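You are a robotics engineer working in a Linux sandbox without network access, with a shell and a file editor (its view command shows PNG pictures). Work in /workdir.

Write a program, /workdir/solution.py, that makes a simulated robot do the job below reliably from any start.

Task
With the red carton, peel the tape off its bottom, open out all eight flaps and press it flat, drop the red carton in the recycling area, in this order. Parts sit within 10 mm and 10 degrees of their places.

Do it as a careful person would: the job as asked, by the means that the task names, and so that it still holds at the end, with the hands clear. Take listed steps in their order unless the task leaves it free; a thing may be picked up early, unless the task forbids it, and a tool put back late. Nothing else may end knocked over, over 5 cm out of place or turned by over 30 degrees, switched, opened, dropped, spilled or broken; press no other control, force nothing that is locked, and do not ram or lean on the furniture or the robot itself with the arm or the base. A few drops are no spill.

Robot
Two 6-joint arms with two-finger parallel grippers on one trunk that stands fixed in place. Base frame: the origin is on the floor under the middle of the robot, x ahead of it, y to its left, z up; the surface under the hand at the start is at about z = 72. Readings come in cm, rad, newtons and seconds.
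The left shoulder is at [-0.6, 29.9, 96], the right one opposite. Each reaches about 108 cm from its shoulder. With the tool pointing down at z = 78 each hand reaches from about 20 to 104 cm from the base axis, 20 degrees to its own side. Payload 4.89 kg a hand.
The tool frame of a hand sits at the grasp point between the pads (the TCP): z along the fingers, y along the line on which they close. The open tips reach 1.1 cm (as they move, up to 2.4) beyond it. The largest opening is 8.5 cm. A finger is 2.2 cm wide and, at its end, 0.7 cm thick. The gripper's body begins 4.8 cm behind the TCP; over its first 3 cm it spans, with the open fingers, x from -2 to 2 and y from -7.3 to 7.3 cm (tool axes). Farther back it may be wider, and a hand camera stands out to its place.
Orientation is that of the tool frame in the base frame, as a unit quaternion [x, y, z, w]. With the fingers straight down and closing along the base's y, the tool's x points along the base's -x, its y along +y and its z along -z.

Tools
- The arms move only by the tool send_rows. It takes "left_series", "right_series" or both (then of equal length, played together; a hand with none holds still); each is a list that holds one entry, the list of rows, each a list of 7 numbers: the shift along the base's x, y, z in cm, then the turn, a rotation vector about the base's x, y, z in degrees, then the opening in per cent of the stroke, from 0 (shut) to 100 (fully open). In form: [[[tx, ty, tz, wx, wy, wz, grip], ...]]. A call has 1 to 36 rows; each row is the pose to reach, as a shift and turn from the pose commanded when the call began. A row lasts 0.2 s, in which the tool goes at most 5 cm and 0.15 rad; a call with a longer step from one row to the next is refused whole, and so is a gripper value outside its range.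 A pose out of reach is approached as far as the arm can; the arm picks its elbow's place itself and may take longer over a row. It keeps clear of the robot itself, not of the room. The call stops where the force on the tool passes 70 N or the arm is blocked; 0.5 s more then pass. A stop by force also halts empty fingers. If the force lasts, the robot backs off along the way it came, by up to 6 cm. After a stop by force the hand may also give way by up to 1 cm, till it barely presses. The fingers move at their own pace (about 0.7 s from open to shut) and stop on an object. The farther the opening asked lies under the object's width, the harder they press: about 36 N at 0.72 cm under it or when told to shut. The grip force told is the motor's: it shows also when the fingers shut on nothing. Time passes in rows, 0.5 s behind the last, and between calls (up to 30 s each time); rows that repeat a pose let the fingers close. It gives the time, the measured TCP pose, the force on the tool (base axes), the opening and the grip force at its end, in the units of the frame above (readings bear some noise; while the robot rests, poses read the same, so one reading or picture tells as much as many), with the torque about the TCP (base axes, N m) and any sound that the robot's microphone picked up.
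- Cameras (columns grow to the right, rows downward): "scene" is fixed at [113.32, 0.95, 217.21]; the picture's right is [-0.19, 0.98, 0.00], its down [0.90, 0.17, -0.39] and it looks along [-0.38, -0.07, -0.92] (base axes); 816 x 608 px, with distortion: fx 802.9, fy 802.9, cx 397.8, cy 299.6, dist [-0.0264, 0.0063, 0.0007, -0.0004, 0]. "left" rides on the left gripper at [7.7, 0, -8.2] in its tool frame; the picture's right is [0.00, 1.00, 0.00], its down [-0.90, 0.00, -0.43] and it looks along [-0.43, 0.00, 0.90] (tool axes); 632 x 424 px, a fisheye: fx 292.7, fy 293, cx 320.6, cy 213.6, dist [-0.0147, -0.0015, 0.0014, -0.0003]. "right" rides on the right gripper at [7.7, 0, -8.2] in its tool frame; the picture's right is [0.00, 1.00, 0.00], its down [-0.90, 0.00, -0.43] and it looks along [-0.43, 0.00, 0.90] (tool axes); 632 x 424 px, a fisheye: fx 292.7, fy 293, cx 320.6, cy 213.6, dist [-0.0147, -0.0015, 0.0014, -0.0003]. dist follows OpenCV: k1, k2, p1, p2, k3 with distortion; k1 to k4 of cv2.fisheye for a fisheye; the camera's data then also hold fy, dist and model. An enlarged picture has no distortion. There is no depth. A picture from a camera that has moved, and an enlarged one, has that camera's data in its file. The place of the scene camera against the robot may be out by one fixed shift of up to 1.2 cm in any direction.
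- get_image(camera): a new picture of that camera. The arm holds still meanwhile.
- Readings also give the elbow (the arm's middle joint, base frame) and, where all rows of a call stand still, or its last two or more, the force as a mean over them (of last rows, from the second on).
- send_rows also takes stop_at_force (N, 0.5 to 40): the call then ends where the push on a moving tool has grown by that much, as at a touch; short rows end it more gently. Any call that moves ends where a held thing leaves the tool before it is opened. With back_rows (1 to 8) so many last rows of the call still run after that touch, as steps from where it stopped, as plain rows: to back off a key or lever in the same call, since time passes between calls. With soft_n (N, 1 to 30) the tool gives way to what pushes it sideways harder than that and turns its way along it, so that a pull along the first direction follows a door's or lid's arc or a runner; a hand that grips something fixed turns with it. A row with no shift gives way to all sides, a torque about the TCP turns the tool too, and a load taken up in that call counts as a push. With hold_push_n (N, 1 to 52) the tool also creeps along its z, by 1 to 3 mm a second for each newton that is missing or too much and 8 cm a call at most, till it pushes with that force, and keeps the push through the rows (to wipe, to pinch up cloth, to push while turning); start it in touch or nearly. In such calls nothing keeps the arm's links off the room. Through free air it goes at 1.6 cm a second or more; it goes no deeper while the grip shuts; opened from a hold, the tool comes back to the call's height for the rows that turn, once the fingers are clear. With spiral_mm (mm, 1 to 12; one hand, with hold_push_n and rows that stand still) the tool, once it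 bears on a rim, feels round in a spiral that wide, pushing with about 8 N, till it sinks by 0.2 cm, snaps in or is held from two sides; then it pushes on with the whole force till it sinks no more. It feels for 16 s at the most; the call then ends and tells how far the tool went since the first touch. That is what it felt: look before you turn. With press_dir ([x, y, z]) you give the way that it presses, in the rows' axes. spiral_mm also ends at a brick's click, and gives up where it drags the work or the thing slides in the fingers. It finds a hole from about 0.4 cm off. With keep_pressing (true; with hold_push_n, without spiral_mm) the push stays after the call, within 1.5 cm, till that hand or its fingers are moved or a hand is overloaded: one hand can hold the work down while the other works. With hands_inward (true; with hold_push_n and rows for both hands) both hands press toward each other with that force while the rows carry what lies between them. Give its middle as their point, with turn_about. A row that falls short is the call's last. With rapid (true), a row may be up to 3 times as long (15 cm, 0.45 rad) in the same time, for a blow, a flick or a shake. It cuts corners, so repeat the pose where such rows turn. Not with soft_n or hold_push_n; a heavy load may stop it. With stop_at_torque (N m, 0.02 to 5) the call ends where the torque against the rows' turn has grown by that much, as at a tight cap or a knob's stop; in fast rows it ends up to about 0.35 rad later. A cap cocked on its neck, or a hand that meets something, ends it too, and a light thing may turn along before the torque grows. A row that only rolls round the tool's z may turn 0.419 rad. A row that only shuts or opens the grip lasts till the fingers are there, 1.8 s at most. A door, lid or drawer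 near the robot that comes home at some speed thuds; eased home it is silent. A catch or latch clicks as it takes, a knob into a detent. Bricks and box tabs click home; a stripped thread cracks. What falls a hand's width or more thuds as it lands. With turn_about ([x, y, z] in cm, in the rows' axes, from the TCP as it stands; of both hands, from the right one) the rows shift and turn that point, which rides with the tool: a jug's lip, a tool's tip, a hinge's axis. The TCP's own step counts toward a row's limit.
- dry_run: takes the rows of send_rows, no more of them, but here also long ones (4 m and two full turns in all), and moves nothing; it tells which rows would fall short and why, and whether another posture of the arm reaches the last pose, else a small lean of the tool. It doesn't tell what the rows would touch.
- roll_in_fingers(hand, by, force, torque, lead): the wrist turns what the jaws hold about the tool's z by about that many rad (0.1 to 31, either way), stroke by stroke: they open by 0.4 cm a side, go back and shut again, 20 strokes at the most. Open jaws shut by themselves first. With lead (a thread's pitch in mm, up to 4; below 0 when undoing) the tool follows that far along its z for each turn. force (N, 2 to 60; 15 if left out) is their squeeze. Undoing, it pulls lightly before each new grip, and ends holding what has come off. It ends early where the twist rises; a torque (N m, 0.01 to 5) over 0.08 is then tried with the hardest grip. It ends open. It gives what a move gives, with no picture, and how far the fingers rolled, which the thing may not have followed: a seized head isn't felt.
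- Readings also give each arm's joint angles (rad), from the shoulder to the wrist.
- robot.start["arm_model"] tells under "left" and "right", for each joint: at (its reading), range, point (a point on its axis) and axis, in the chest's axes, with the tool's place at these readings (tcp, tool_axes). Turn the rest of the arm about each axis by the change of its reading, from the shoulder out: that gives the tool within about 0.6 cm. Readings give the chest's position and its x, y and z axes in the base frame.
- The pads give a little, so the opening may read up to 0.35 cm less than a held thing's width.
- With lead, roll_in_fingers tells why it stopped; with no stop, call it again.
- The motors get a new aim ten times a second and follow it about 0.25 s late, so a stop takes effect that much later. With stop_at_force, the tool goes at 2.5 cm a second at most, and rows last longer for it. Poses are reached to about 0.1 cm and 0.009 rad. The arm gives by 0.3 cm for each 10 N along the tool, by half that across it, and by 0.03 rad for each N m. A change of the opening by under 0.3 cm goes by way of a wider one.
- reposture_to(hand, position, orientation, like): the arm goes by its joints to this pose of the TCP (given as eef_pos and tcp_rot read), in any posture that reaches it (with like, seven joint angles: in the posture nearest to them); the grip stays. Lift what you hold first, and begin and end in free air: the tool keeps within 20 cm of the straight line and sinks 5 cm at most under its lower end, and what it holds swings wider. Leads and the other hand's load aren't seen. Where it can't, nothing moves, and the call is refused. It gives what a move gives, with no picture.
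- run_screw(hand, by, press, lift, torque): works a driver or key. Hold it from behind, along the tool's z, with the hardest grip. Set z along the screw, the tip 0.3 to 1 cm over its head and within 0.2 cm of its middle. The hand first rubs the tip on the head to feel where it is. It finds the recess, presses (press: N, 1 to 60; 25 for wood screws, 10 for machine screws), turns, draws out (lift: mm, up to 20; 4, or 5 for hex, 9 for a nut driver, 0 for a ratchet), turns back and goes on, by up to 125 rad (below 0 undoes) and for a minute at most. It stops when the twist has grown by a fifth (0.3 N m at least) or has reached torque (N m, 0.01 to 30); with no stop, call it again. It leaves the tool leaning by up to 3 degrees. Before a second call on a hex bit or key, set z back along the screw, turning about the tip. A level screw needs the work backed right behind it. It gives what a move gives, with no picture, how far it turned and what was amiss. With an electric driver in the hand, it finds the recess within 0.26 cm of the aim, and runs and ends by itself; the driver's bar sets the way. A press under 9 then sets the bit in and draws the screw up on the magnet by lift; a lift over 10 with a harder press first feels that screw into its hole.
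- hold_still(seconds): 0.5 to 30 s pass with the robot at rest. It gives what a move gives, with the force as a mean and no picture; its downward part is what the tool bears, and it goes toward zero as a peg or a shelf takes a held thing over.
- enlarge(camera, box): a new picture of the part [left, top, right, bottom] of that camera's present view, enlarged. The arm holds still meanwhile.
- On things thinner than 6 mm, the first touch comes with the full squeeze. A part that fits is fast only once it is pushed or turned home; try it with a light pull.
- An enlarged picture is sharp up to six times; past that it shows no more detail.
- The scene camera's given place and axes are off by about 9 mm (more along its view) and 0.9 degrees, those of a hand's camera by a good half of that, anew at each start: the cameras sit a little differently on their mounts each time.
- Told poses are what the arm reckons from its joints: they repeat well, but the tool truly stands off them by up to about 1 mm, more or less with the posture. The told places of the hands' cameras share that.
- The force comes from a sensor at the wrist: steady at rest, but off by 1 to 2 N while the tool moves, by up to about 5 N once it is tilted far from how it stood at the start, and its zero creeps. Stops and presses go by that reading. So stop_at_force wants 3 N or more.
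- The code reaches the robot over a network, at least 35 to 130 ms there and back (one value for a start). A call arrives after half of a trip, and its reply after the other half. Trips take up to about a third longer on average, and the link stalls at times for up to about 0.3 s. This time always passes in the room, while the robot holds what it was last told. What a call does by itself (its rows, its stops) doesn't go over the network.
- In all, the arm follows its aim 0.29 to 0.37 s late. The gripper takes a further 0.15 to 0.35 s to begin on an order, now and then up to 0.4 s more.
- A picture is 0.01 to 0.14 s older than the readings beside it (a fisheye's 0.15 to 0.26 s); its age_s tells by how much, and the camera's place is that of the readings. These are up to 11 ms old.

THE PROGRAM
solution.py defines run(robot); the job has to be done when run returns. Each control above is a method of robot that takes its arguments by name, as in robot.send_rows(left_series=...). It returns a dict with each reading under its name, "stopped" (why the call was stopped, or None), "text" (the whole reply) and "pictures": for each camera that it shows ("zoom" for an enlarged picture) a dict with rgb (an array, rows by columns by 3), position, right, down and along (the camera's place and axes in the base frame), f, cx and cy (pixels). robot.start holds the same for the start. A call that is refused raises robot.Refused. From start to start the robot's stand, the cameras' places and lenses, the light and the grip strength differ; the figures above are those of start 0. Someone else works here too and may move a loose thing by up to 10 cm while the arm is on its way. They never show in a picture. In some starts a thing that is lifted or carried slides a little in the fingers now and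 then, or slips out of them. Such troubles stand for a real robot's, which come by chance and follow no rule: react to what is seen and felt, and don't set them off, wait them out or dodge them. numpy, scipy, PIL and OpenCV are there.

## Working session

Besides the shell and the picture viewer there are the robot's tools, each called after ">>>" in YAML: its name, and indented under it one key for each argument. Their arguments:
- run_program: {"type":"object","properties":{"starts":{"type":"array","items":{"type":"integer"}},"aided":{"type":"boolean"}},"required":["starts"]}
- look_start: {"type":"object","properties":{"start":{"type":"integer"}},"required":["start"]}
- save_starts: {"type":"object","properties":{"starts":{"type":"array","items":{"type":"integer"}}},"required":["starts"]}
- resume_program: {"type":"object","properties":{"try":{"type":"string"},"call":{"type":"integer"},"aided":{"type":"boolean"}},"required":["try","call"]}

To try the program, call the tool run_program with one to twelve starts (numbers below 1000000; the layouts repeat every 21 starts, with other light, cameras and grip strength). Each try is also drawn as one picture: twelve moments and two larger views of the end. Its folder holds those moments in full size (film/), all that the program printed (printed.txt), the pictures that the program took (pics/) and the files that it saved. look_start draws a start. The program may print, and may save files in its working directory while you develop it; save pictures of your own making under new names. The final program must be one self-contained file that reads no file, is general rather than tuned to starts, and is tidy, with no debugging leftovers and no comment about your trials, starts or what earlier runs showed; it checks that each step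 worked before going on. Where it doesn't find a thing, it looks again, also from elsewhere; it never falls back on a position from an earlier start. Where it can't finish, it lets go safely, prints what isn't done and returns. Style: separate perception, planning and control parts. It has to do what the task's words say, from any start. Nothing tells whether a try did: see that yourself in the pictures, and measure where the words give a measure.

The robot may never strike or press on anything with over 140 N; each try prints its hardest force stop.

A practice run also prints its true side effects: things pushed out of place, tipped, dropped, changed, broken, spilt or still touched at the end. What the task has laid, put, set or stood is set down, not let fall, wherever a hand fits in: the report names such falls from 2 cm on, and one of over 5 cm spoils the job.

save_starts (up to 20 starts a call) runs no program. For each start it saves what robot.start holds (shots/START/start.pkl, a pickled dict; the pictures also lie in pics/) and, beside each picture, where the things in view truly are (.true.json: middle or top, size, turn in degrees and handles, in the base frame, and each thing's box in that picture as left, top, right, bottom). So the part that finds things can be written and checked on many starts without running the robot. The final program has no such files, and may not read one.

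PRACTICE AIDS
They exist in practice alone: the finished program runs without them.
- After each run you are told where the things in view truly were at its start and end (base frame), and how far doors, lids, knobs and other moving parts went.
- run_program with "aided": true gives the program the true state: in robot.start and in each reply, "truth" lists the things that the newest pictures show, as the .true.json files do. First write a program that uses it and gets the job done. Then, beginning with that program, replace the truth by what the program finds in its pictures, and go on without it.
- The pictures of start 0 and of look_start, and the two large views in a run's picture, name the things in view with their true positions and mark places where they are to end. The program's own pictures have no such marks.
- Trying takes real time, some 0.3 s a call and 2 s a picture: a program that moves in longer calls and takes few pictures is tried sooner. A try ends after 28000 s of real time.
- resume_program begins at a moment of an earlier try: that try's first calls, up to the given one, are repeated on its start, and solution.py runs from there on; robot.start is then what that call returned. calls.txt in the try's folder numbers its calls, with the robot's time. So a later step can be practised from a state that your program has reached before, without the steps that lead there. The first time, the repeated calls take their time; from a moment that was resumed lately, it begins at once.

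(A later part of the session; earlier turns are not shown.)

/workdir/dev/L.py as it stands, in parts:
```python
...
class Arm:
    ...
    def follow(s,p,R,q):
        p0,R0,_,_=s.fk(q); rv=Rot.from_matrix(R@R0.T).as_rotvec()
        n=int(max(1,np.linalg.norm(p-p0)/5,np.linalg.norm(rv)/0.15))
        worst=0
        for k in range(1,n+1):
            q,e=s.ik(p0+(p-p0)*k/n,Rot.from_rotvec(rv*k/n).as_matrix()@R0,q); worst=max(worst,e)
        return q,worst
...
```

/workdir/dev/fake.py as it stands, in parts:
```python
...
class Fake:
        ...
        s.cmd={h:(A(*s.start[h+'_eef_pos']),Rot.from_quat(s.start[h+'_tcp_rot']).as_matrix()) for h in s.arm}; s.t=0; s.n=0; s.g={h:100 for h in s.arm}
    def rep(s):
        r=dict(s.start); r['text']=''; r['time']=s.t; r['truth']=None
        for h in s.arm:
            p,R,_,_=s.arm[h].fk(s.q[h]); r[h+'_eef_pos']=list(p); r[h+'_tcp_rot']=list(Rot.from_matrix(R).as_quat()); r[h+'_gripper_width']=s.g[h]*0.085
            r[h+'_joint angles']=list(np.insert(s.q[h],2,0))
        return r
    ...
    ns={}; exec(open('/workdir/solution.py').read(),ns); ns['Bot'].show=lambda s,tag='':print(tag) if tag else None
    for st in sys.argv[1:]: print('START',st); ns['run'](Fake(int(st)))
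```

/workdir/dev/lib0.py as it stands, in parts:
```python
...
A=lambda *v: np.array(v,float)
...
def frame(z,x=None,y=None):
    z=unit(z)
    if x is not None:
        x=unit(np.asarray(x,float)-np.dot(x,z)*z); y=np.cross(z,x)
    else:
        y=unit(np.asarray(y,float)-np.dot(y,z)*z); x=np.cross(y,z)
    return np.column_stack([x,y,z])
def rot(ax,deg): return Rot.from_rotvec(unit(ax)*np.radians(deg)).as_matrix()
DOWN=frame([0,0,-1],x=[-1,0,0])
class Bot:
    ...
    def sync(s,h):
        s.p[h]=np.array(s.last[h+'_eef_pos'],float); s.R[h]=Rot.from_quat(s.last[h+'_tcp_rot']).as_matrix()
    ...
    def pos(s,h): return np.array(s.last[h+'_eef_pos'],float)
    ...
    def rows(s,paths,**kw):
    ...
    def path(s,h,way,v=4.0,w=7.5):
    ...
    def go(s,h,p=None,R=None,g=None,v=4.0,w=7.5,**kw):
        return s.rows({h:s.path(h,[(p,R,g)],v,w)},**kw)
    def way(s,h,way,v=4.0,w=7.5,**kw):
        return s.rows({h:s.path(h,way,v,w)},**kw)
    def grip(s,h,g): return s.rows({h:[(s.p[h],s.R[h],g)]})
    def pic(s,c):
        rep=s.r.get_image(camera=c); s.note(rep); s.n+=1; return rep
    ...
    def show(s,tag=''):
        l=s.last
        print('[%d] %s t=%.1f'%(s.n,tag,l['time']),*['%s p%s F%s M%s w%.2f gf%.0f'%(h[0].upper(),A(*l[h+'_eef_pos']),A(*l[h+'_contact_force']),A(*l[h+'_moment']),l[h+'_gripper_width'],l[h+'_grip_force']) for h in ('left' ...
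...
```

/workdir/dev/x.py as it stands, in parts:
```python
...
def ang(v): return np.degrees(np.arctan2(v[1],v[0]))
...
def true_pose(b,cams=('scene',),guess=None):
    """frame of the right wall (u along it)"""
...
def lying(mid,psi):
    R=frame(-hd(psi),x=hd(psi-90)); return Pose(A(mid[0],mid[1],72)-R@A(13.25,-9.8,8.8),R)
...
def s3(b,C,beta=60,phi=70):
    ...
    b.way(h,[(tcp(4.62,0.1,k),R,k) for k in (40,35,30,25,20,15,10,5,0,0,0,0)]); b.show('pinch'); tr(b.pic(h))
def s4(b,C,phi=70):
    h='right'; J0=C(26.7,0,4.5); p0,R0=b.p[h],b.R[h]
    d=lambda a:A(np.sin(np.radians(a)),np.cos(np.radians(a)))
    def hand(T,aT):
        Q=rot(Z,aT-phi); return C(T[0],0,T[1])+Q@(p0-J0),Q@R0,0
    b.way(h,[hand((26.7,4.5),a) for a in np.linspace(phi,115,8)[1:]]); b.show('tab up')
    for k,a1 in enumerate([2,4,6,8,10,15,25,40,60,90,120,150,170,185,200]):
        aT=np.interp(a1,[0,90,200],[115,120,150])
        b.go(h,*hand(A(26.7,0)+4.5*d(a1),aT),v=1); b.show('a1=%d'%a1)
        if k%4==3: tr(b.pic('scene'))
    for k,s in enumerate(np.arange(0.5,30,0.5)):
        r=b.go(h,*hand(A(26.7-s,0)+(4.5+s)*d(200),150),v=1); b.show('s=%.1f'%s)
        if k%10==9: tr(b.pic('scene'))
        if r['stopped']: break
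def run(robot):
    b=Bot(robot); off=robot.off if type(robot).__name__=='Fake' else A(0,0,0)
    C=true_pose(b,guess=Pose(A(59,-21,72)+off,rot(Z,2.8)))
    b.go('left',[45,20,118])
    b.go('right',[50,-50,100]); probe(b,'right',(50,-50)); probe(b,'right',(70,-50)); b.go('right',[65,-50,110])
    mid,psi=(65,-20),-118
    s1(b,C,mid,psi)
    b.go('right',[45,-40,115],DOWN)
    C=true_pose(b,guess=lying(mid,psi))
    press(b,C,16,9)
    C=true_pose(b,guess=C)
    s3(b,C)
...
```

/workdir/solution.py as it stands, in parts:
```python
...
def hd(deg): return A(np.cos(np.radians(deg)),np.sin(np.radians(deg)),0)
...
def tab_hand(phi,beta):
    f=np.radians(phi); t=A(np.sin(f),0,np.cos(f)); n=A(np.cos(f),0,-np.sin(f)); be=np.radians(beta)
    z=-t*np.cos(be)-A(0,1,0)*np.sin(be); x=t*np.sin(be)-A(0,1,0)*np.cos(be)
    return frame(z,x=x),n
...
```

```bash
cd /workdir; sed -n 18,38p runs/010_start0/calls.txt | cut -c1-150; cd dev; python3 - <<'EOF'
s=open('x.py').read()
s=s[:s.index('def s4')]
open('base.py','w').write(s+'''
def tape(b,C,cams=('scene','right')):
    o={}
    for c in cams:
        r=b.pic(c)
        for t in r['truth'] or []:
            if t['name']=='red carton tape length':
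                p=C.R.T@(A(*t['pivot'])-C.O); o[(round(p[0],1),round(p[2],1))]=round(t['now'])
            if t['name']=='red carton far side panel': o['yaw']=round(ang(A(*t['axis']))-ang(C.R[:,2]),1); o['shear']=t['now']
    print('     tape',o)
def loc(b,C,tag):
    F=C.R.T@b.F('right'); G=C.R.T@b.F('left'); p=C.R.T@(b.pos('right')-C.O)
    print(tag,'[%d] p(%.2f %.2f) pull %.1f at %.0f v%.1f Mz %.2f | hold u%.1f w%.1f N%.1f w%.2f'%(b.n,p[0],p[2],np.hypot(F[0],F[2]),np.degrees(np.arctan2(-F[0],-F[2]))%360,F[1],b.last['right_moment'][2],G[0],G[2],G[1],b.last['right_gripper_width']))
def press(b,C,u,w,f=48):
    p=C(u,9.8,w)+2.4*Z; R=frame(-Z,x=C.R[:,2])
    b.way('left',[(A(b.p['left'][0],b.p['left'][1],112),None,0),(p+9*Z,R,0),(p+0.5*Z,None,0)])
    r=b.rows({'left':[(b.p['left'],R,0)]*10},hold_push_n=f,keep_pressing=True); b.sync('left'); b.show('press')
''')
open('x.py','w').write('''
def s4(b,C,phi=70):
    h='right'; J0=C(26.7,0,4.5); p0,R0=b.p[h],b.R[h]
    d=lambda a:A(np.sin(np.radians(a)),np.cos(np.radians(a)))
    def hand(T,aT):
        Q=rot(Z,aT-phi); return C(T[0],0,T[1])+Q@(p0-J0),Q@R0,0
    b.way(h,[hand((26.7,4.5),a) for a in np.linspace(phi,115,8)[1:]]); loc(b,C,'tab up')
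    for k,a1 in enumerate([3,6,9,12,15,20,25,30,40,50,60,75,90,105,120,135,150,165,180,190,200]):
        aT=np.interp(a1,[0,90,200],[115,120,150])
        b.go(h,*hand(A(26.7,0)+4.5*d(a1),aT),v=1); loc(b,C,'a1=%d'%a1)
        if k%3==2: tape(b,C)
    for k,s in enumerate(list(np.arange(0.25,8,0.25))+list(np.arange(8,30,1.0))):
        r=b.go(h,*hand(A(26.7-s,0)+(4.5+s)*d(200),150),v=0.4); loc(b,C,'s=%.2f'%s)
        if k%6==5: tape(b,C)
        if r['stopped']: break
def run(robot):
    b=Bot(robot)
    C=true_pose(b,guess=lying((65,-20),-118))
    press(b,C,18,8.5)
    C=true_pose(b,guess=C)
    s3(b,C)
    s4(b,C)
    true_pose(b); b.pic('right'); b.pic('left')
    print('.'*2500)
''')
EOF
cat lib0.py base.py x.py > ../solution.py
```

```text
18 38.6 s get_image
19 42.5 s send_rows
20 42.6 s get_image
21 44.6 s send_rows
22 46.5 s send_rows
23 48.4 s send_rows
24 53.3 s send_rows
25 53.4 s get_image
26 58.1 s send_rows
27 60.9 s send_rows
28 62.4 s send_rows
29 62.5 s get_image
30 66.0 s send_rows
31 66.1 s get_image
32 67.8 s send_rows
33 67.8 s get_image
34 70.2 s send_rows
35 70.2 s get_image
36 73.4 s send_rows
37 73.5 s get_image
38 75.6 s send_rows
```

>>> resume_program:
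  try: "010_start0"
  call: 25
  aided: true

```text
start 0: the program ran to its end; ended at 172 s after 120 calls; force stops 0; side effects: red box left is still touched; red box tape is still touched; picture: runs/011_start0/film.png
truly, at the start (base frame, cm): red carton middle [59.0, -21.0, 80.8], turned -87.0 degrees; recycling area top [88.5, 12.0, 72.0], turned -90.0 degrees; red carton top right flap middle [72.5, -26.3, 92.4], turned to 51.2 degrees (shut 90.0, open 0.0); red carton top front flap middle [55.2, -21.2, 91.9], turned to -53.3 degrees (shut 90.0, open 0.0); green-marked carton top front flap middle [88.3, -43.9, 95.6], turned to -1.0 degrees (shut 90.0, open 0.0); red carton top left flap middle [71.9, -12.9, 93.7], turned to 27.4 degrees (shut 90.0, open 0.0); red carton side panel middle [72.7, -30.0, 80.8], turned to -0.0 degrees (shut 0.0, open 88.0); foil-lined carton top front flap middle [88.4, -60.5, 90.6], turned to -35.0 degrees (shut 90.0, open 0.0); green-marked carton middle [88.3, -43.9, 82.2], turned -93.0 degrees
truly, at the end (base frame, cm): red carton middle [77.0, -26.3, 81.8], turned 159.0 degrees; recycling area top [88.5, 12.0, 72.0], turned -90.0 degrees; red carton tape middle [69.0, -69.0, 82.0], turned 103.0 degrees; red carton tape length middle [70.3, -66.1, 82.0], turned to -51.5 degrees (shut 0.0, open 165.0); red carton far side panel middle [65.1, -20.3, 91.4], turned to -0.1 degrees (shut 0.0, open 88.0); red carton tape length middle [70.8, -61.9, 82.0], turned to 0.7 degrees (shut 0.0, open 165.0); red carton tape length middle [71.3, -58.1, 81.9], turned to -0.0 degrees (shut 0.0, open 165.0); red carton bottom left flap middle [61.0, -28.5, 86.7], turned to 83.8 degrees (shut 90.0, open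 0.0); red carton bottom back flap middle [54.1, -23.1, 81.8], turned to 99.5 degrees (shut 90.0, open 0.0); red carton end panel middle [53.3, -14.4, 81.8], turned to 0.1 degrees (shut 0.0, open 88.0); red carton top left flap middle [71.1, -8.6, 89.8], turned to 20.0 degrees (shut 90.0, open 0.0); red carton tape length middle [71.8, -54.3, 81.9], turned to 0.1 degrees (shut 0.0, open 165.0); red carton bottom front flap middle [69.5, -30.7, 81.8], turned to 101.2 degrees (shut 90.0, open 0.0); red carton tape length middle [72.4, -50.5, 81.9], turned to 1.3 degrees (shut 0.0, open 165.0); red carton bottom right flap middle [61.0, -28.5, 76.9], turned to 83.7 degrees (shut 90.0, open 0.0); red carton top back flap middle [56.9, -2.2, 81.8], turned to -29.2 degrees (shut 90.0, open 0.0)
truly, parts that move: red carton top right flap turns from 90 (shut) to 0 (open) degrees: 51.2 at the start, 48.4 to 52.4 on the way, 48.4 at the end; red carton top front flap turns from 90 (shut) to 0 (open) degrees: -53.3 at the start, -54.6 to -53.3 on the way, -53.7 at the end; green-marked carton top front flap turns from 90 (shut) to 0 (open) degrees: -1 at the start, -1 to -1 on the way, -1 at the end; red carton top left flap turns from 90 (shut) to 0 (open) degrees: 27.4 at the start, -90.6 to 27.4 on the way, 20 at the end; red carton side panel turns from 0 (shut) to 88 (open) degrees: -0 at the start, -0 to -0 on the way, -0 at the end; foil-lined carton top front flap turns from 90 (shut) to 0 (open) degrees: -35 at the start, -35 to -35 on the way, -35 at the end; red carton bottom front flap turns from 90 (shut) to 0 (open) degrees: 89.9 at the start, 89.7 to 102.9 on the way, 101.2 at the end; red carton bottom right flap turns from 90 (shut) to 0 (open) degrees: 90.2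 at the start, 83.4 to 90.7 on the way, 83.7 at the end
........................................................................................................................................................................................................................................................................................................................................................................................................................................................................................................................................................................................................................................................................................................................................................................................................................................................................................................................................................................................................................................................................................................................................................................................................................................................................................................................................................................................................................................................................................................................................................................................................................................................................................................................................................................................................................................................................................................................................................................................................................................................................................................................................................................................................................................................................................................................................................................................................................................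...........................................................................................................................................................
```

```bash
cd /workdir; cat > dev/pr.sh <<'EOF'
#!/bin/bash
d=$(ls -d /workdir/runs/*/ | tail -1); cat $d/printed.txt | sed 's/red carton //g; s/  */ /g; s/np.float64//g' | cut -c1-${1:-240} | grep -v '^\.\.\.' | grep -v '^ NOTE .*stopped in row'
EOF
chmod +x dev/pr.sh; dev/pr.sh
```

```text
 bottom_front=90 bottom_right=90 end_panel=-0 far_side_panel=-0 c[76.6, -26.3, 81.8] yaw-178.0 tilt90 top_back=-30
 pose [ 72.47 -34.02 81.8 ] u [-0.88 0.47 -0. ] w [0.47 0.88 0. ] mid [ 64.93 -20.02 81.75] psi -118.1
[3] press t=61.1 L p[ 60.52 -18.07 93.91] F[-6.7 6. 46.6] M[0.24 0.17 0.07] w0.00 gf26 R p[ 44.81 -39.94 115.06] F[ 0.5 -0.6 -0.8] M[ 0.09 0.09 -0.02] w4.29 gf0
 bottom_front=90 bottom_right=90 end_panel=0 far_side_panel=-0 c[76.6, -26.3, 81.8] yaw146.0 tilt90 side_panel=-0 top_back=-30 top_front=-54 top_left=-22 top_right=51
 pose [ 72.41 -33.99 81.8 ] u [-0.88 0.47 -0. ] w [0.47 0.88 0. ] mid [ 64.87 -19.98 81.75] psi -118.1
[7] wall t=67.2 L p[ 60.52 -18.08 93.91] F[-8.5 8.4 50.6] M[-0.08 -0.06 0. ] w0.00 gf26 R p[ 49.36 -14.23 81.98] F[-0.2 0.5 0. ] M[-0.01 0.01 0. ] w3.80 gf0
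 bottom_front=90 bottom_right=90 end_panel=0 far_side_panel=-0 c[76.6, -26.3, 81.8] yaw143.0 tilt90 tape c[51.2, -16.2, 81.8] yaw-27.0 tilt90 side_panel=-0 tape_length=24 top_back=-30 top_front=-54 top_left=-18 top_right=51
[9] under t=69.7 L p[ 60.52 -18.08 93.91] F[-7.4 8.6 45.1] M[ 0.12 0.2 -0.02] w0.00 gf26 R p[ 48.01 -16.82 81.91] F[ 0.7 0.5 -0.3] M[-0.04 0.12 -0.03] w3.80 gf0
 bottom_front=90 bottom_left=90 bottom_right=90 end_panel=0 far_side_panel=-0 c[76.6, -26.3, 81.8] yaw149.0 tilt90 tape c[50.3, -16.5, 81.8] yaw18.0 tilt90 side_panel=-0 tape_length=69 top_back=-30 top_front=-54 top_left=-16 top_right=51
[11] pinch t=72.8 L p[ 60.52 -18.09 93.91] F[-7.3 7.2 49.4] M[-0.05 0.03 0.06] w0.00 gf26 R p[ 49.39 -15.61 81.93] F[ 0.6 0.3 -0.4] M[-0.04 -0.02 0.03] w0.05 gf11
 bottom_front=90 bottom_right=90 end_panel=0 far_side_panel=-0 c[76.6, -26.3, 81.8] yaw153.0 tilt90 tape c[50.3, -16.5, 81.8] yaw21.0 tilt90 side_panel=-0 tape_length=70 top_back=-30 top_front=-54 top_left=-13 top_right=51
tab up [13] p(28.88 3.51) pull 0.6 at 349 v-1.1 Mz 0.00 | hold u8.7 w2.6 N47.1 w0.05
a1=3 [14] p(28.93 3.51) pull 6.7 at 77 v-1.5 Mz -0.02 | hold u9.0 w2.3 N46.1 w0.05
a1=6 [15] p(28.98 3.51) pull 12.2 at 92 v-1.4 Mz -0.03 | hold u10.3 w2.6 N49.3 w0.05
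a1=9 [16] p(29.25 3.43) pull 10.0 at 75 v-1.1 Mz -0.12 | hold u10.0 w2.6 N49.4 w0.05
 tape {((27.0), (4.4)): 110, 'yaw': (0.0), 'shear': -0.0, ((26.6), (-0.1)): -88, ((22.7), (0.1)): 5}
a1=12 [19] p(29.40 3.36) pull 11.9 at 78 v-0.9 Mz -0.11 | hold u9.9 w2.3 N48.4 w0.05
a1=15 [20] p(29.62 3.33) pull 12.5 at 80 v-1.1 Mz -0.06 | hold u10.6 w2.2 N49.2 w0.05
a1=20 [21] p(29.96 3.20) pull 11.7 at 87 v-1.0 Mz -0.07 | hold u10.7 w2.0 N48.8 w0.05
 tape {((27.7), (4.3)): 101, 'yaw': (0.0), 'shear': -0.0, ((26.6), (-0.1)): -79, ((22.8), (0.0)): 6}
a1=25 [24] p(30.24 3.06) pull 13.8 at 89 v-1.1 Mz -0.09 | hold u10.1 w2.5 N47.9 w0.05
a1=30 [25] p(30.61 2.87) pull 14.0 at 93 v-1.0 Mz -0.09 | hold u10.1 w2.8 N48.8 w0.05
a1=40 [26] p(31.25 2.45) pull 13.8 at 99 v-1.2 Mz -0.06 | hold u10.5 w2.9 N49.0 w0.05
 tape {((28.9), (3.6)): 85, 'yaw': (0.0), 'shear': -0.0, ((26.6), (-0.3)): -62, ((22.7), (-0.1)): 6}
a1=50 [29] p(31.83 1.94) pull 13.3 at 106 v-0.8 Mz 0.00 | hold u10.7 w2.5 N48.7 w0.05
a1=60 [30] p(32.34 1.35) pull 12.3 at 117 v-1.2 Mz 0.01 | hold u10.9 w2.7 N49.6 w0.05
a1=75 [31] p(32.91 0.34) pull 11.0 at 142 v-0.9 Mz 0.10 | hold u9.9 w2.2 N48.4 w0.05
 tape {((30.6), (1.7)): 56, 'yaw': (0.0), 'shear': -0.0, ((26.6), (-0.5)): -30, ((22.8), (-0.3)): 6}
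a1=90 [34] p(33.27 -0.85) pull 8.5 at 178 v-1.1 Mz 0.18 | hold u9.4 w1.6 N47.8 w0.08
a1=105 [35] p(33.21 -2.21) pull 7.4 at 213 v-1.0 Mz 0.20 | hold u7.2 w0.7 N45.2 w0.08
a1=120 [36] p(32.70 -3.68) pull 8.0 at 271 v-0.7 Mz 0.17 | hold u4.6 w-1.6 N48.1 w0.05
 tape {((30.7), (-2.0)): 18, 'yaw': (0.8), 'shear': -0.0, ((26.4), (-0.4)): 18}
a1=135 [39] p(31.81 -4.80) pull 4.1 at 309 v-1.3 Mz 0.04 | hold u5.2 w-2.0 N45.3 w0.05
a1=150 [40] p(30.68 -5.74) pull 7.2 at 327 v-0.9 Mz -0.02 | hold u4.5 w-1.0 N45.8 w0.05
a1=165 [41] p(29.43 -6.34) pull 7.9 at 338 v-1.1 Mz -0.10 | hold u5.1 w-1.2 N45.4 w0.05
 tape {((27.7), (-4.4)): -24, 'yaw': (0.8), 'shear': -0.0, ((26.4), (-0.1)): 74}
a1=180 [44] p(28.11 -6.63) pull 8.8 at 356 v-1.2 Mz -0.10 | hold u5.3 w-1.1 N46.8 w0.05
a1=190 [45] p(27.16 -6.64) pull 6.9 at 360 v-1.3 Mz -0.12 | hold u6.0 w-1.6 N46.0 w0.05
a1=200 [46] p(26.19 -6.46) pull 7.3 at 12 v-1.1 Mz -0.10 | hold u6.5 w-0.9 N48.6 w0.05
 tape {((24.8), (-4.3)): -51, 'yaw': (0.8), 'shear': -0.0, ((26.4), (-0.1)): 111, ((22.5), (-0.0)): -2, ((18.7), (-0.0)): 1, ((11.1), (0.1)): 0, ((7.2), (0.1)): 0, ((3.4), (0.1)): 0}
s=0.25 [49] p(25.99 -6.52) pull 1.4 at 358 v-0.9 Mz 0.01 | hold u6.6 w-0.9 N45.4 w0.05
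s=0.50 [50] p(25.68 -6.74) pull 2.1 at 240 v0.0 Mz 0.05 | hold u5.5 w-1.3 N48.5 w0.05
s=0.75 [51] p(25.45 -6.77) pull 8.0 at 220 v0.5 Mz 0.21 | hold u4.5 w-1.8 N47.6 w0.08
s=1.00 [52] p(25.10 -7.07) pull 6.9 at 221 v0.5 Mz 0.18 | hold u4.4 w-1.4 N47.2 w0.05
s=1.25 [53] p(24.90 -7.20) pull 10.3 at 222 v-0.8 Mz 0.29 | hold u2.7 w-2.5 N46.4 w0.08
s=1.50 [54] p(24.56 -7.45) pull 11.3 at 226 v1.0 Mz 0.27 | hold u1.8 w-3.2 N46.1 w0.08
 tape {((23.3), (-5.2)): -68, 'yaw': (0.8), 'shear': -0.0, ((22.4), (-0.8)): 10, ((18.6), (-0.4)): 6, ((10.9), (-0.4)): 4, ((7.1), (-0.5)): -4}
s=1.75 [57] p(24.23 -7.70) pull 11.0 at 230 v0.8 Mz 0.31 | hold u1.7 w-4.3 N46.7 w0.08
s=2.00 [58] p(23.87 -7.97) pull 10.4 at 227 v0.2 Mz 0.34 | hold u2.1 w-4.3 N45.1 w0.08
s=2.25 [59] p(23.56 -8.18) pull 10.6 at 232 v-0.4 Mz 0.30 | hold u2.6 w-4.3 N45.3 w0.08
s=2.50 [60] p(23.19 -8.47) pull 10.6 at 234 v1.0 Mz 0.30 | hold u0.0 w-5.0 N45.2 w0.08
s=2.75 [61] p(22.80 -8.68) pull 10.9 at 235 v0.6 Mz 0.24 | hold u0.2 w-4.7 N45.5 w0.08
s=3.00 [62] p(22.47 -8.94) pull 10.6 at 239 v0.3 Mz 0.26 | hold u0.3 w-4.0 N46.1 w0.08
 tape {((21.2), (-6.7)): -79, 'yaw': (1.3), 'shear': -0.0, ((22.3), (-0.7)): 48, ((18.5), (-0.5)): 6, ((10.8), (-0.4)): 4, ((7.0), (-0.5)): -4, ((3.2), (-0.2)): 3}
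s=3.25 [65] p(22.16 -9.17) pull 10.4 at 237 v-0.5 Mz 0.28 | hold u-0.5 w-4.2 N45.1 w0.08
s=3.50 [66] p(21.83 -9.42) pull 11.0 at 234 v-0.6 Mz 0.25 | hold u-0.9 w-4.3 N45.3 w0.08
s=3.75 [67] p(21.51 -9.65) pull 10.3 at 232 v-0.3 Mz 0.30 | hold u-0.2 w-4.2 N46.6 w0.08
s=4.00 [68] p(21.17 -9.87) pull 10.7 at 232 v0.2 Mz 0.29 | hold u0.2 w-4.3 N45.9 w0.08
s=4.25 [69] p(20.81 -10.07) pull 11.1 at 230 v0.5 Mz 0.28 | hold u-0.4 w-4.6 N45.3 w0.08
s=4.50 [70] p(20.41 -10.33) pull 11.4 at 224 v0.8 Mz 0.29 | hold u-0.5 w-4.7 N45.6 w0.08
 tape {((19.2), (-8.1)): -69, 'yaw': (1.3), 'shear': -0.0, ((18.5), (-0.5)): 5, ((3.2), (-0.2)): 3, ((22.1), (-4.7)): 38, ((14.7), (-0.6)): -4}
s=4.75 [73] p(20.10 -10.49) pull 12.0 at 221 v-1.1 Mz 0.26 | hold u0.0 w-4.7 N45.6 w0.08
s=5.00 [74] p(19.59 -10.85) pull 7.1 at 211 v-0.1 Mz 0.19 | hold u-0.3 w-4.8 N44.8 w0.05
s=5.25 [75] p(19.39 -10.97) pull 11.9 at 214 v0.6 Mz 0.30 | hold u0.3 w-6.1 N47.2 w0.08
s=5.50 [76] p(19.11 -11.22) pull 12.5 at 215 v-0.2 Mz 0.28 | hold u0.2 w-5.9 N47.5 w0.08
s=5.75 [77] p(18.72 -11.45) pull 11.9 at 218 v-0.7 Mz 0.29 | hold u0.1 w-5.6 N47.2 w0.08
s=6.00 [78] p(18.38 -11.71) pull 12.1 at 221 v-0.8 Mz 0.26 | hold u0.2 w-5.9 N46.2 w0.08
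 tape {((17.1), (-9.5)): -63, 'yaw': (1.3), 'shear': -0.0, ((19.6), (-5.7)): 0, ((18.4), (-0.8)): 23, ((14.6), (-0.5)): 6, ((3.1), (-0.4)): -4}
s=6.25 [81] p(17.98 -11.93) pull 11.7 at 220 v-0.7 Mz 0.29 | hold u0.3 w-5.0 N48.0 w0.08
s=6.50 [82] p(17.68 -12.22) pull 11.2 at 221 v-0.3 Mz 0.33 | hold u-0.1 w-5.5 N46.9 w0.08
s=6.75 [83] p(17.39 -12.37) pull 11.3 at 220 v0.2 Mz 0.33 | hold u0.2 w-5.4 N46.4 w0.08
s=7.00 [84] p(17.05 -12.66) pull 11.3 at 223 v0.3 Mz 0.30 | hold u0.5 w-4.6 N47.5 w0.08
s=7.25 [85] p(16.67 -12.88) pull 11.6 at 223 v0.3 Mz 0.27 | hold u0.8 w-5.2 N47.3 w0.08
s=7.50 [86] p(16.32 -13.12) pull 11.4 at 222 v-0.4 Mz 0.30 | hold u1.3 w-5.0 N48.0 w0.08
 tape {((15.1), (-10.9)): -66, 'yaw': (1.3), 'shear': -0.0, ((17.8), (-7.2)): 0, ((14.6), (-0.5)): 6, ((10.8), (-0.6)): -5}
s=7.75 [89] p(15.97 -13.34) pull 11.7 at 221 v-0.1 Mz 0.28 | hold u1.1 w-5.1 N48.6 w0.08
s=8.00 [90] p(15.66 -13.58) pull 11.7 at 221 v0.0 Mz 0.28 | hold u0.8 w-5.5 N48.3 w0.08
s=9.00 [91] p(14.18 -14.53) pull 9.9 at 210 v0.1 Mz 0.28 | hold u1.0 w-5.0 N47.8 w0.08
s=10.00 [92] p(12.98 -15.41) pull 12.4 at 214 v-0.2 Mz 0.28 | hold u0.6 w-5.4 N47.4 w0.08
s=11.00 [93] p(11.59 -16.43) pull 11.9 at 216 v-0.6 Mz 0.29 | hold u0.8 w-5.8 N47.0 w0.08
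s=12.00 [94] p(10.26 -17.27) pull 12.0 at 216 v-1.0 Mz 0.31 | hold u0.5 w-5.7 N46.8 w0.08
 tape {((9.0), (-15.0)): -59, 'yaw': (1.3), 'shear': -0.0, ((11.3), (-11.1)): 0, ((13.3), (-7.8)): 0, ((10.8), (-0.4)): 6, ((3.1), (-0.3)): 5}
s=13.00 [97] p(8.92 -18.28) pull 11.3 at 211 v-0.9 Mz 0.25 | hold u0.6 w-6.3 N47.4 w0.08
s=14.00 [98] p(7.58 -19.14) pull 12.3 at 212 v-0.9 Mz 0.28 | hold u0.8 w-6.1 N47.2 w0.08
s=15.00 [99] p(6.23 -20.10) pull 12.2 at 213 v-0.8 Mz 0.32 | hold u0.7 w-5.9 N47.5 w0.08
s=16.00 [100] p(4.91 -21.05) pull 12.8 at 213 v-0.8 Mz 0.26 | hold u0.6 w-6.1 N47.5 w0.08
s=17.00 [101] p(3.51 -22.04) pull 10.2 at 210 v-1.4 Mz 0.23 | hold u0.9 w-5.9 N47.5 w0.08
s=18.00 [102] p(2.18 -22.94) pull 12.6 at 213 v-0.9 Mz 0.27 | hold u0.7 w-5.6 N47.6 w0.08
 tape {((1.0), (-20.7)): -56, 'yaw': (1.3), 'shear': -0.0, ((3.0), (-16.7)): 0, ((4.8), (-13.3)): 0, ((6.5), (-9.9)): 0, ((8.3), (-6.5)): 0, ((10.1), (-3.0)): 85}
s=19.00 [105] p(0.89 -23.85) pull 12.6 at 214 v-0.4 Mz 0.26 | hold u0.6 w-4.9 N47.5 w0.08
s=20.00 [106] p(-0.47 -24.83) pull 12.6 at 210 v-1.2 Mz 0.28 | hold u0.7 w-5.2 N47.2 w0.08
s=21.00 [107] p(-2.00 -25.92) pull 3.8 at 217 v-0.6 Mz 0.13 | hold u0.9 w-5.0 N47.7 w0.05
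s=22.00 [108] p(-3.23 -26.72) pull 9.6 at 212 v-0.8 Mz 0.24 | hold u0.5 w-5.1 N47.5 w0.08
s=23.00 [109] p(-4.54 -27.56) pull 12.6 at 212 v-0.9 Mz 0.30 | hold u0.3 w-5.5 N47.3 w0.08
s=24.00 [110] p(-5.83 -28.51) pull 12.3 at 214 v-0.7 Mz 0.28 | hold u0.5 w-5.7 N46.7 w0.08
 tape {((-7.1), (-26.3)): -57, 'yaw': (1.3), 'shear': -0.0, ((-5.0), (-22.3)): 0, ((-3.1), (-18.9)): 0, ((-1.4), (-15.5)): 0, ((0.4), (-12.2)): 0}
s=25.00 [113] p(-7.38 -29.84) pull 1.2 at 340 v-1.2 Mz 0.00 | hold u0.5 w-5.1 N47.2 w0.05
s=26.00 [114] p(-8.70 -30.76) pull 0.9 at 318 v-1.4 Mz 0.03 | hold u0.6 w-5.2 N47.4 w0.05
s=27.00 [115] p(-10.06 -31.67) pull 1.5 at 335 v-1.2 Mz 0.00 | hold u0.9 w-5.0 N46.6 w0.05
s=28.00 [116] p(-11.37 -32.62) pull 1.0 at 335 v-1.0 Mz 0.02 | hold u0.8 w-4.9 N47.2 w0.05
s=29.00 [117] p(-12.78 -33.61) pull 1.6 at 350 v-1.5 Mz 0.05 | hold u1.0 w-4.8 N47.5 w0.05
 bottom_back=100 bottom_front=101 bottom_left=84 bottom_right=84 end_panel=0 far_side_panel=-0 c[77.0, -26.3, 81.8] yaw159.0 tilt90 tape c[69.0, -69.0, 82.0] yaw103.0 tilt90 tape_length=-0 tape_length=-52 tape_length=0 tape_length=1 tape_le
 pose [ 72.96 -34.13 81.8 ] u [-0.89 0.45 -0. ] w [0.45 0.89 0. ] mid [ 65.1 -20.3 81.75] psi -116.8
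```

```bash
cd /workdir; tail -4 runs/011_start0/calls.txt; cd dev; cat >> base.py <<'EOF'
def flaps(b,cams=('scene','right'),tag=''):
    o={}
    for c in cams:
        r=b.pic(c)
        for t in r['truth'] or []:
            n=t['name']
            if n.startswith('red carton') and 'now' in t and 'tape' not in n: o[n[11:].replace(' flap','').replace('bottom ','b').replace('top ','t').replace('far side panel','shear').replace('side panel','shear').replace('end panel','shear')]=round(t['now'])
    print('     ',tag,' '.join('%s=%d'%kv for kv in sorted(o.items())))
def aim(head,pitch,roll=0):
    z=hd(head)*np.cos(np.radians(pitch))-Z*np.sin(np.radians(pitch)); return rot(z,roll)@frame(z,x=Z if pitch<89 else hd(head))
EOF
cat > x.py <<'EOF'
def run(robot):
    b=Bot(robot); h='right'; b.g[h]=0
    C=true_pose(b,guess=lying((65,-20),-118))
    b.go(h,A(49,-90,82.3)); b.go(h,A(49,-90,75.6))
    b.rows({h:b.path(h,[(A(49,-90,74),None,0)],v=0.2)},stop_at_force=3); b.show('down')
    b.grip(h,40); b.go(h,b.p[h]+12*Z); r=b.pic(h); print([ (t['name'],t['centre']) for t in r['truth'] or [] if 'tape' in t['name']])
    b.go(h,A(50,-60,100),DOWN,0); flaps(b)
    print('q',np.degrees(b.last['right_joint angles']))
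    R=aim(62,45,180-90)
    tip=lambda p:p-2.4*R[:,2]
    b.way(h,[(tip(C(13.25,-2.5,-12))+5*Z,R,0),(tip(C(13.25,-2.5,-2.5)),R,0)]); flaps(b)
    for w in np.arange(-1.5,3.1,0.5):
        r=b.go(h,tip(C(13.25,-2.5,w)),stop_at_force=12); print('w',w,C.R.T@b.F(h)); flaps(b)
        if r['stopped']: break
    b.go(h,tip(C(13.25,-2.5,-8))); flaps(b)
    print('.'*2500)
EOF
cat lib0.py base.py x.py > ../solution.py
cat >> fake.py <<'EOF'
EOF
python3 - <<'EOF'
import re
s=open('/workdir/dev/fake.py').read()
if 'def at(' not in s:
    s=s.replace("    def rep(s):","""    def at(s,spec):
        for h,(p,R) in spec.items():
            s.q[h],e=s.arm[h].follow(p,R,s.q[h]); s.cmd[h]=(p,R)
        s.start=s.rep(); return s
    def rep(s):""")
    s=s.replace("ns['run'](Fake(int(st)))","ns['run'](Fake(int(st)).at(ns['FAKE_AT']() if 'FAKE_AT' in ns else {}))")
    open('/workdir/dev/fake.py','w').write(s)
EOF
cat >> x.py <<'EOF'
def FAKE_AT():
    C=lying((65,-20),-118); Rl,n=tab_hand(150,60)
    return {'left':(C(18,12.2,8.5),frame(-Z,x=C.R[:,2])),'right':(A(69,-69,82),C.R@Rl)}
EOF
cat lib0.py base.py x.py > ../solution.py; python3 fake.py 0 | cut -c1-170 | head -40
```

```text
142 171.3 s send_rows
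143 171.4 s get_image
144 171.5 s get_image
145 171.6 s get_image
START 0
     call 1 r q[ -71   34  100  126   61 -105] err0.000 dq0.07 s0.87
     call 2 r q[ -71   40  101  134   61 -105] err0.000 dq0.07 s0.87 rtab=5(cam)
  !! call 3 r q[ -71   42  101  135   61 -105] err0.000 dq0.00 s0.87 rtab=3(cam)
down
  !! call 4 r q[ -71   42  101  135   61 -105] err0.000 dq0.00 s0.87 rtab=3(cam)
     call 5 r q[ -71   30   98  121   61 -105] err0.000 dq0.09 s0.87
[]
     call 6 r q[-39  -1 113 111  90 -39] err0.000 dq0.14 s0.90
       
q [-38.62  -1.2    0.   112.59 111.38  90.   -38.62]
  !! call 7 r q[ -23   27  132  164   45 -173] err0.289 dq0.15 s0.71
       
     call 8 r q[ -22   28  132  165   45 -171] err0.000 dq0.03 s0.71
w -1.5 [0. 0. 0.]
       
     call 9 r q[ -21   28  131  166   45 -170] err0.000 dq0.02 s0.71
w -1.0 [0. 0. 0.]
       
     call 10 r q[ -21   28  131  167   45 -169] err0.000 dq0.02 s0.71
w -0.5 [0. 0. 0.]
       
     call 11 r q[ -20   29  131  167   46 -169] err0.000 dq0.02 s0.71
w 0.0 [0. 0. 0.]
       
     call 12 r q[ -19   29  130  168   46 -168] err0.000 dq0.02 s0.72
w 0.5 [0. 0. 0.]
       
     call 13 r q[ -19   29  130  168   46 -167] err0.000 dq0.02 s0.72
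w 1.0 [0. 0. 0.]
       
     call 14 r q[ -18   30  130  169   46 -166] err0.000 dq0.02 s0.72
w 1.5 [0. 0. 0.]
       
     call 15 r q[ -17   30  129  169   46 -165] err0.000 dq0.02 s0.72
w 2.0 [0. 0. 0.]
       
     call 16 r q[ -17   30  129  170   46 -164] err0.000 dq0.01 s0.72
w 2.5 [0. 0. 0.]
       
```

```bash
cd /workdir/dev; sed -i 's/R=aim(62,45,180-90)/R=aim(62,35,-90)/' x.py; cat lib0.py base.py x.py > ../solution.py; python3 fake.py 0 | cut -c1-170 | sed -n 8,16p
```

```text
[]
     call 6 r q[-39  -1 113 111  90 -39] err0.000 dq0.14 s0.90
       
q [-38.62  -1.2    0.   112.59 111.38  90.   -38.62]
     call 7 r q[-27  31 134 167  35   2] err0.000 dq0.19 s0.57
       
     call 8 r q[-26  32 133 169  35   4] err0.000 dq0.04 s0.57
w -1.5 [0. 0. 0.]
       
```

>>> resume_program:
  try: "011_start0"
  call: 143
  aided: true

```text
start 0: the program ran to its end; ended at 199 s after 46 calls; force stops 0; side effects: red box left is still touched; picture: runs/012_start0/film.png
truly, at the start (base frame, cm): red carton middle [59.0, -21.0, 80.8], turned -87.0 degrees; recycling area top [88.5, 12.0, 72.0], turned -90.0 degrees; red carton top right flap middle [72.5, -26.3, 92.4], turned to 51.2 degrees (shut 90.0, open 0.0); red carton top front flap middle [55.2, -21.2, 91.9], turned to -53.3 degrees (shut 90.0, open 0.0); green-marked carton top front flap middle [88.3, -43.9, 95.6], turned to -1.0 degrees (shut 90.0, open 0.0); red carton top left flap middle [71.9, -12.9, 93.7], turned to 27.4 degrees (shut 90.0, open 0.0); red carton side panel middle [72.7, -30.0, 80.8], turned to -0.0 degrees (shut 0.0, open 88.0); foil-lined carton top front flap middle [88.4, -60.5, 90.6], turned to -35.0 degrees (shut 90.0, open 0.0); green-marked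 carton middle [88.3, -43.9, 82.2], turned -93.0 degrees
truly, at the end (base frame, cm): red carton middle [77.6, -25.0, 81.8], turned 125.0 degrees; recycling area top [88.5, 12.0, 72.0], turned -90.0 degrees; red carton far side panel middle [65.6, -19.4, 91.4], turned to -0.1 degrees (shut 0.0, open 88.0); red carton bottom left flap middle [61.8, -27.4, 86.7], turned to 87.1 degrees (shut 90.0, open 0.0); red carton bottom right flap middle [62.2, -26.6, 76.9], turned to 97.9 degrees (shut 90.0, open 0.0); red carton bottom back flap middle [52.8, -17.4, 81.8], turned to 170.0 degrees (shut 90.0, open 0.0); red carton end panel middle [53.5, -13.9, 81.8], turned to 0.0 degrees (shut 0.0, open 88.0); red carton top left flap middle [71.1, -7.6, 89.6], turned to 22.7 degrees (shut 90.0, open 0.0); red carton top back flap middle [56.7, -1.5, 81.8], turned to -28.9 degrees (shut 90.0, open 0.0); red carton side panel middle [65.5, -19.4, 72.1], turned to -0.0 degrees (shut 0.0, open 88.0); red carton top right flap middle [70.6, -8.6, 75.6], turned to 46.7 degrees (shut 90.0, open 0.0); red carton tape length middle [57.8, -63.1, 74.4], turned to 133.8 degrees (shut 0.0, open 165.0); red carton tape length middle [56.4, -63.6, 74.4], turned to -13.1 degrees (shut 0.0, open 165.0); red carton top front flap middle [85.7, -16.6, 81.8], turned to -53.6 degrees (shut 90.0, open 0.0); red carton tape length middle [55.9, -67.4, 74.4], turned to 4.0 degrees (shut 0.0, open 165.0); green-marked carton middle [88.3, -43.9, 82.2], turned -93.0 degrees
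truly, parts that move: red carton top right flap turns from 90 (shut) to 0 (open) degrees: 51.2 at the start, 46.7 to 51.2 on the way, 46.7 at the end; red carton top front flap turns from 90 (shut) to 0 (open) degrees: -53.3 at the start, -53.6 to -53.3 on the way, -53.6 at the end; green-marked carton top front flap turns from 90 (shut) to 0 (open) degrees: -1 at the start, -1 to -1 on the way, -1 at the end; red carton top left flap turns from 90 (shut) to 0 (open) degrees: 27.4 at the start, -25.6 to 27.4 on the way, 22.7 at the end; red carton side panel turns from 0 (shut) to 88 (open) degrees: -0 at the start, -0.1 to -0 on the way, -0 at the end; foil-lined carton top front flap turns from 90 (shut) to 0 (open) degrees: -35 at the start, -35 to -35 on the way, -35 at the end; red carton bottom left flap turns from 90 (shut) to 0 (open) degrees: 90 at the start, 83.4 to 90.7 on the way, 87.1 at the end; red carton far side panel turns from 0 (shut) to 88 (open) degrees: -0 at the start, -0.2 to -0 on the way, -0.1 at the end
.......................................................................................................................................................................................................................................................................................................................................................................................................................................................................................................................................................................................................................................................................................................................................................................................................................................................................................................................................................................................................................................................................................................................................................................................................................................................................................................................................................................................................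............................................................................................................................................................................................................................................................................................................................................................................................................................................................................................................................................................................................................................................................................................................................................................................................................................................................................................................................................................................................................................................................................................................................................................................................
```

```bash
cd /workdir; dev/pr.sh
```

```text
 bottom_back=100 bottom_left=84 bottom_right=84 end_panel=0 far_side_panel=-0 c[77.0, -26.3, 81.8] yaw159.0 tilt90 tape c[69.0, -69.0, 82.0] yaw103.0 tilt90 side_panel=-0 tape_length=-0 tape_length=-52 tape_length=0 tape_length=1 tape_lengt
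 pose [ 72.92 -34.12 81.8 ] u [-0.89 0.45 -0. ] w [0.45 0.89 0. ] mid [ 65.07 -20.28 81.75] psi -116.8
STOPPED stopped in row 8 (right hand): the force on the tool changed by as much as was asked; the commanded pose now lies on the row's line, as far along as the tool got
[4] down t=177.0 L p[ 60.65 -18.4 93.94] F[-1.5 -3.2 47.4] M[-0.03 0. -0.01] w0.00 gf26 R p[ 49.09 -90. 74.61] F[-1.8 -1.4 0.9] M[ 0.23 -0.21 0.03] w0.05 gf11
[('tape', [50.2, -89.3, 74.4]), ('tape length', [51.5, -86.4, 74.4]), ('tape length', [52.1, -82.3, 74.4]), ('tape length', [53.1, -78.6, 74.4]), ('tape length', [54.1, -74.9, 74.4])]
 bback=99 bfront=101 bleft=84 bright=84 shear=0 tback=-29 tfront=-53 tleft=21 tright=47
q [-38.62 -1.09 0. 112.59 111.33 90.13 -38.5 ]
 bback=99 bfront=101 bleft=84 bright=84 shear=0 tback=-29 tfront=-53 tleft=21 tright=47
w -1.5 [ 0.44 -1.2 -2.69]
 bback=99 bfront=101 bleft=84 bright=84 shear=0 tback=-29 tfront=-53 tleft=21 tright=47
w -1.0 [ 0.71 -1.3 -2.82]
 bback=99 bfront=101 bleft=84 bright=84 shear=0 tback=-29 tfront=-53 tleft=22 tright=47
w -0.5 [ 0.21 -1.4 -3.13]
 bback=99 bfront=101 bleft=84 bright=87 shear=0 tback=-29 tfront=-53 tleft=22 tright=47
 NOTE ['heard: thud']
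w 0.0 [-0.28 -1.4 -4.34]
 bback=100 bleft=84 bright=91 shear=0 tback=-29 tfront=-53 tleft=22 tright=47
w 0.5 [ 1.29 -1.1 -13.2 ]
 bback=134 bleft=84 bright=92 shear=0 tback=-29 tfront=-53 tleft=22 tright=47
w 1.0 [-0.09 -0.6 -9.7 ]
 bback=170 bleft=85 bright=97 shear=0 tback=-29 tfront=-53 tleft=22 tright=47
w 1.5 [ 1.16 0.2 -20.09]
 bback=170 bleft=86 bright=98 shear=0 tback=-29 tfront=-53 tleft=22 tright=47
w 2.0 [ -1.35 -0.7 -22.62]
 bback=170 bleft=86 bright=98 shear=0 tback=-29 tfront=-53 tleft=22 tright=47
w 2.5 [ -2.35 -1.51 -26.15]
 bback=170 bleft=87 bright=98 shear=0 tback=-29 tfront=-54 tleft=22 tright=47
w 3.0 [ -2.07 -0.91 -34.02]
 bback=170 bleft=87 bright=98 shear=0 tback=-29 tfront=-54 tleft=22 tright=47
 bback=170 bleft=87 bright=98 shear=0 tback=-29 tfront=-54 tleft=23 tright=47
```

```bash
cd /workdir; ls runs/012_start0/pics | grep png | tr '\n' ' '; cat dev/mont.py; cd runs/012_start0/pics; python3 /workdir/dev/mont.py 2 1 $(ls *right.png | sed -n '2p;3p;4p') $(ls *scene.png | sed -n '3p')
```

```text
171_scene.png 172_scene.png 178_right.png 181_scene.png 182_right.png 184_scene.png 185_right.png 187_scene.png 188_right.png 190_scene.png 191_right.png 193_scene.png 194_right.png 196_scene.png 197_right.png 199_scene.png 200_right.png 202_scene.png 203_right.png 205_scene.png 206_right.png 208_scene.png 209_right.png 211_scene.png 212_right.png 214_scene.png 215_right.png 217_scene.png 218_right.png import sys,glob
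from PIL import Image, ImageDraw
def mont(files,out='/workdir/v/m.jpg',cols=2,scale=1.0):
    ims=[Image.open(f).convert('RGB') for f in files]
    ims=[i.resize((int(i.width*scale),int(i.height*scale)),Image.LANCZOS) for i in ims]
    w=max(i.width for i in ims); h=max(i.height for i in ims)
    rows=(len(ims)+cols-1)//cols
    M=Image.new('RGB',(w*cols,h*rows))
    for k,(i,f) in enumerate(zip(ims,files)):
        M.paste(i,(w*(k%cols),h*(k//cols))); ImageDraw.Draw(M).text((w*(k%cols)+3,h*(k//cols)+3),f.split('/')[-1],fill=(255,255,0))
    M.save(out,quality=88)
if __name__=='__main__':
    mont(sys.argv[3:],cols=int(sys.argv[1]),scale=float(sys.argv[2]))
```

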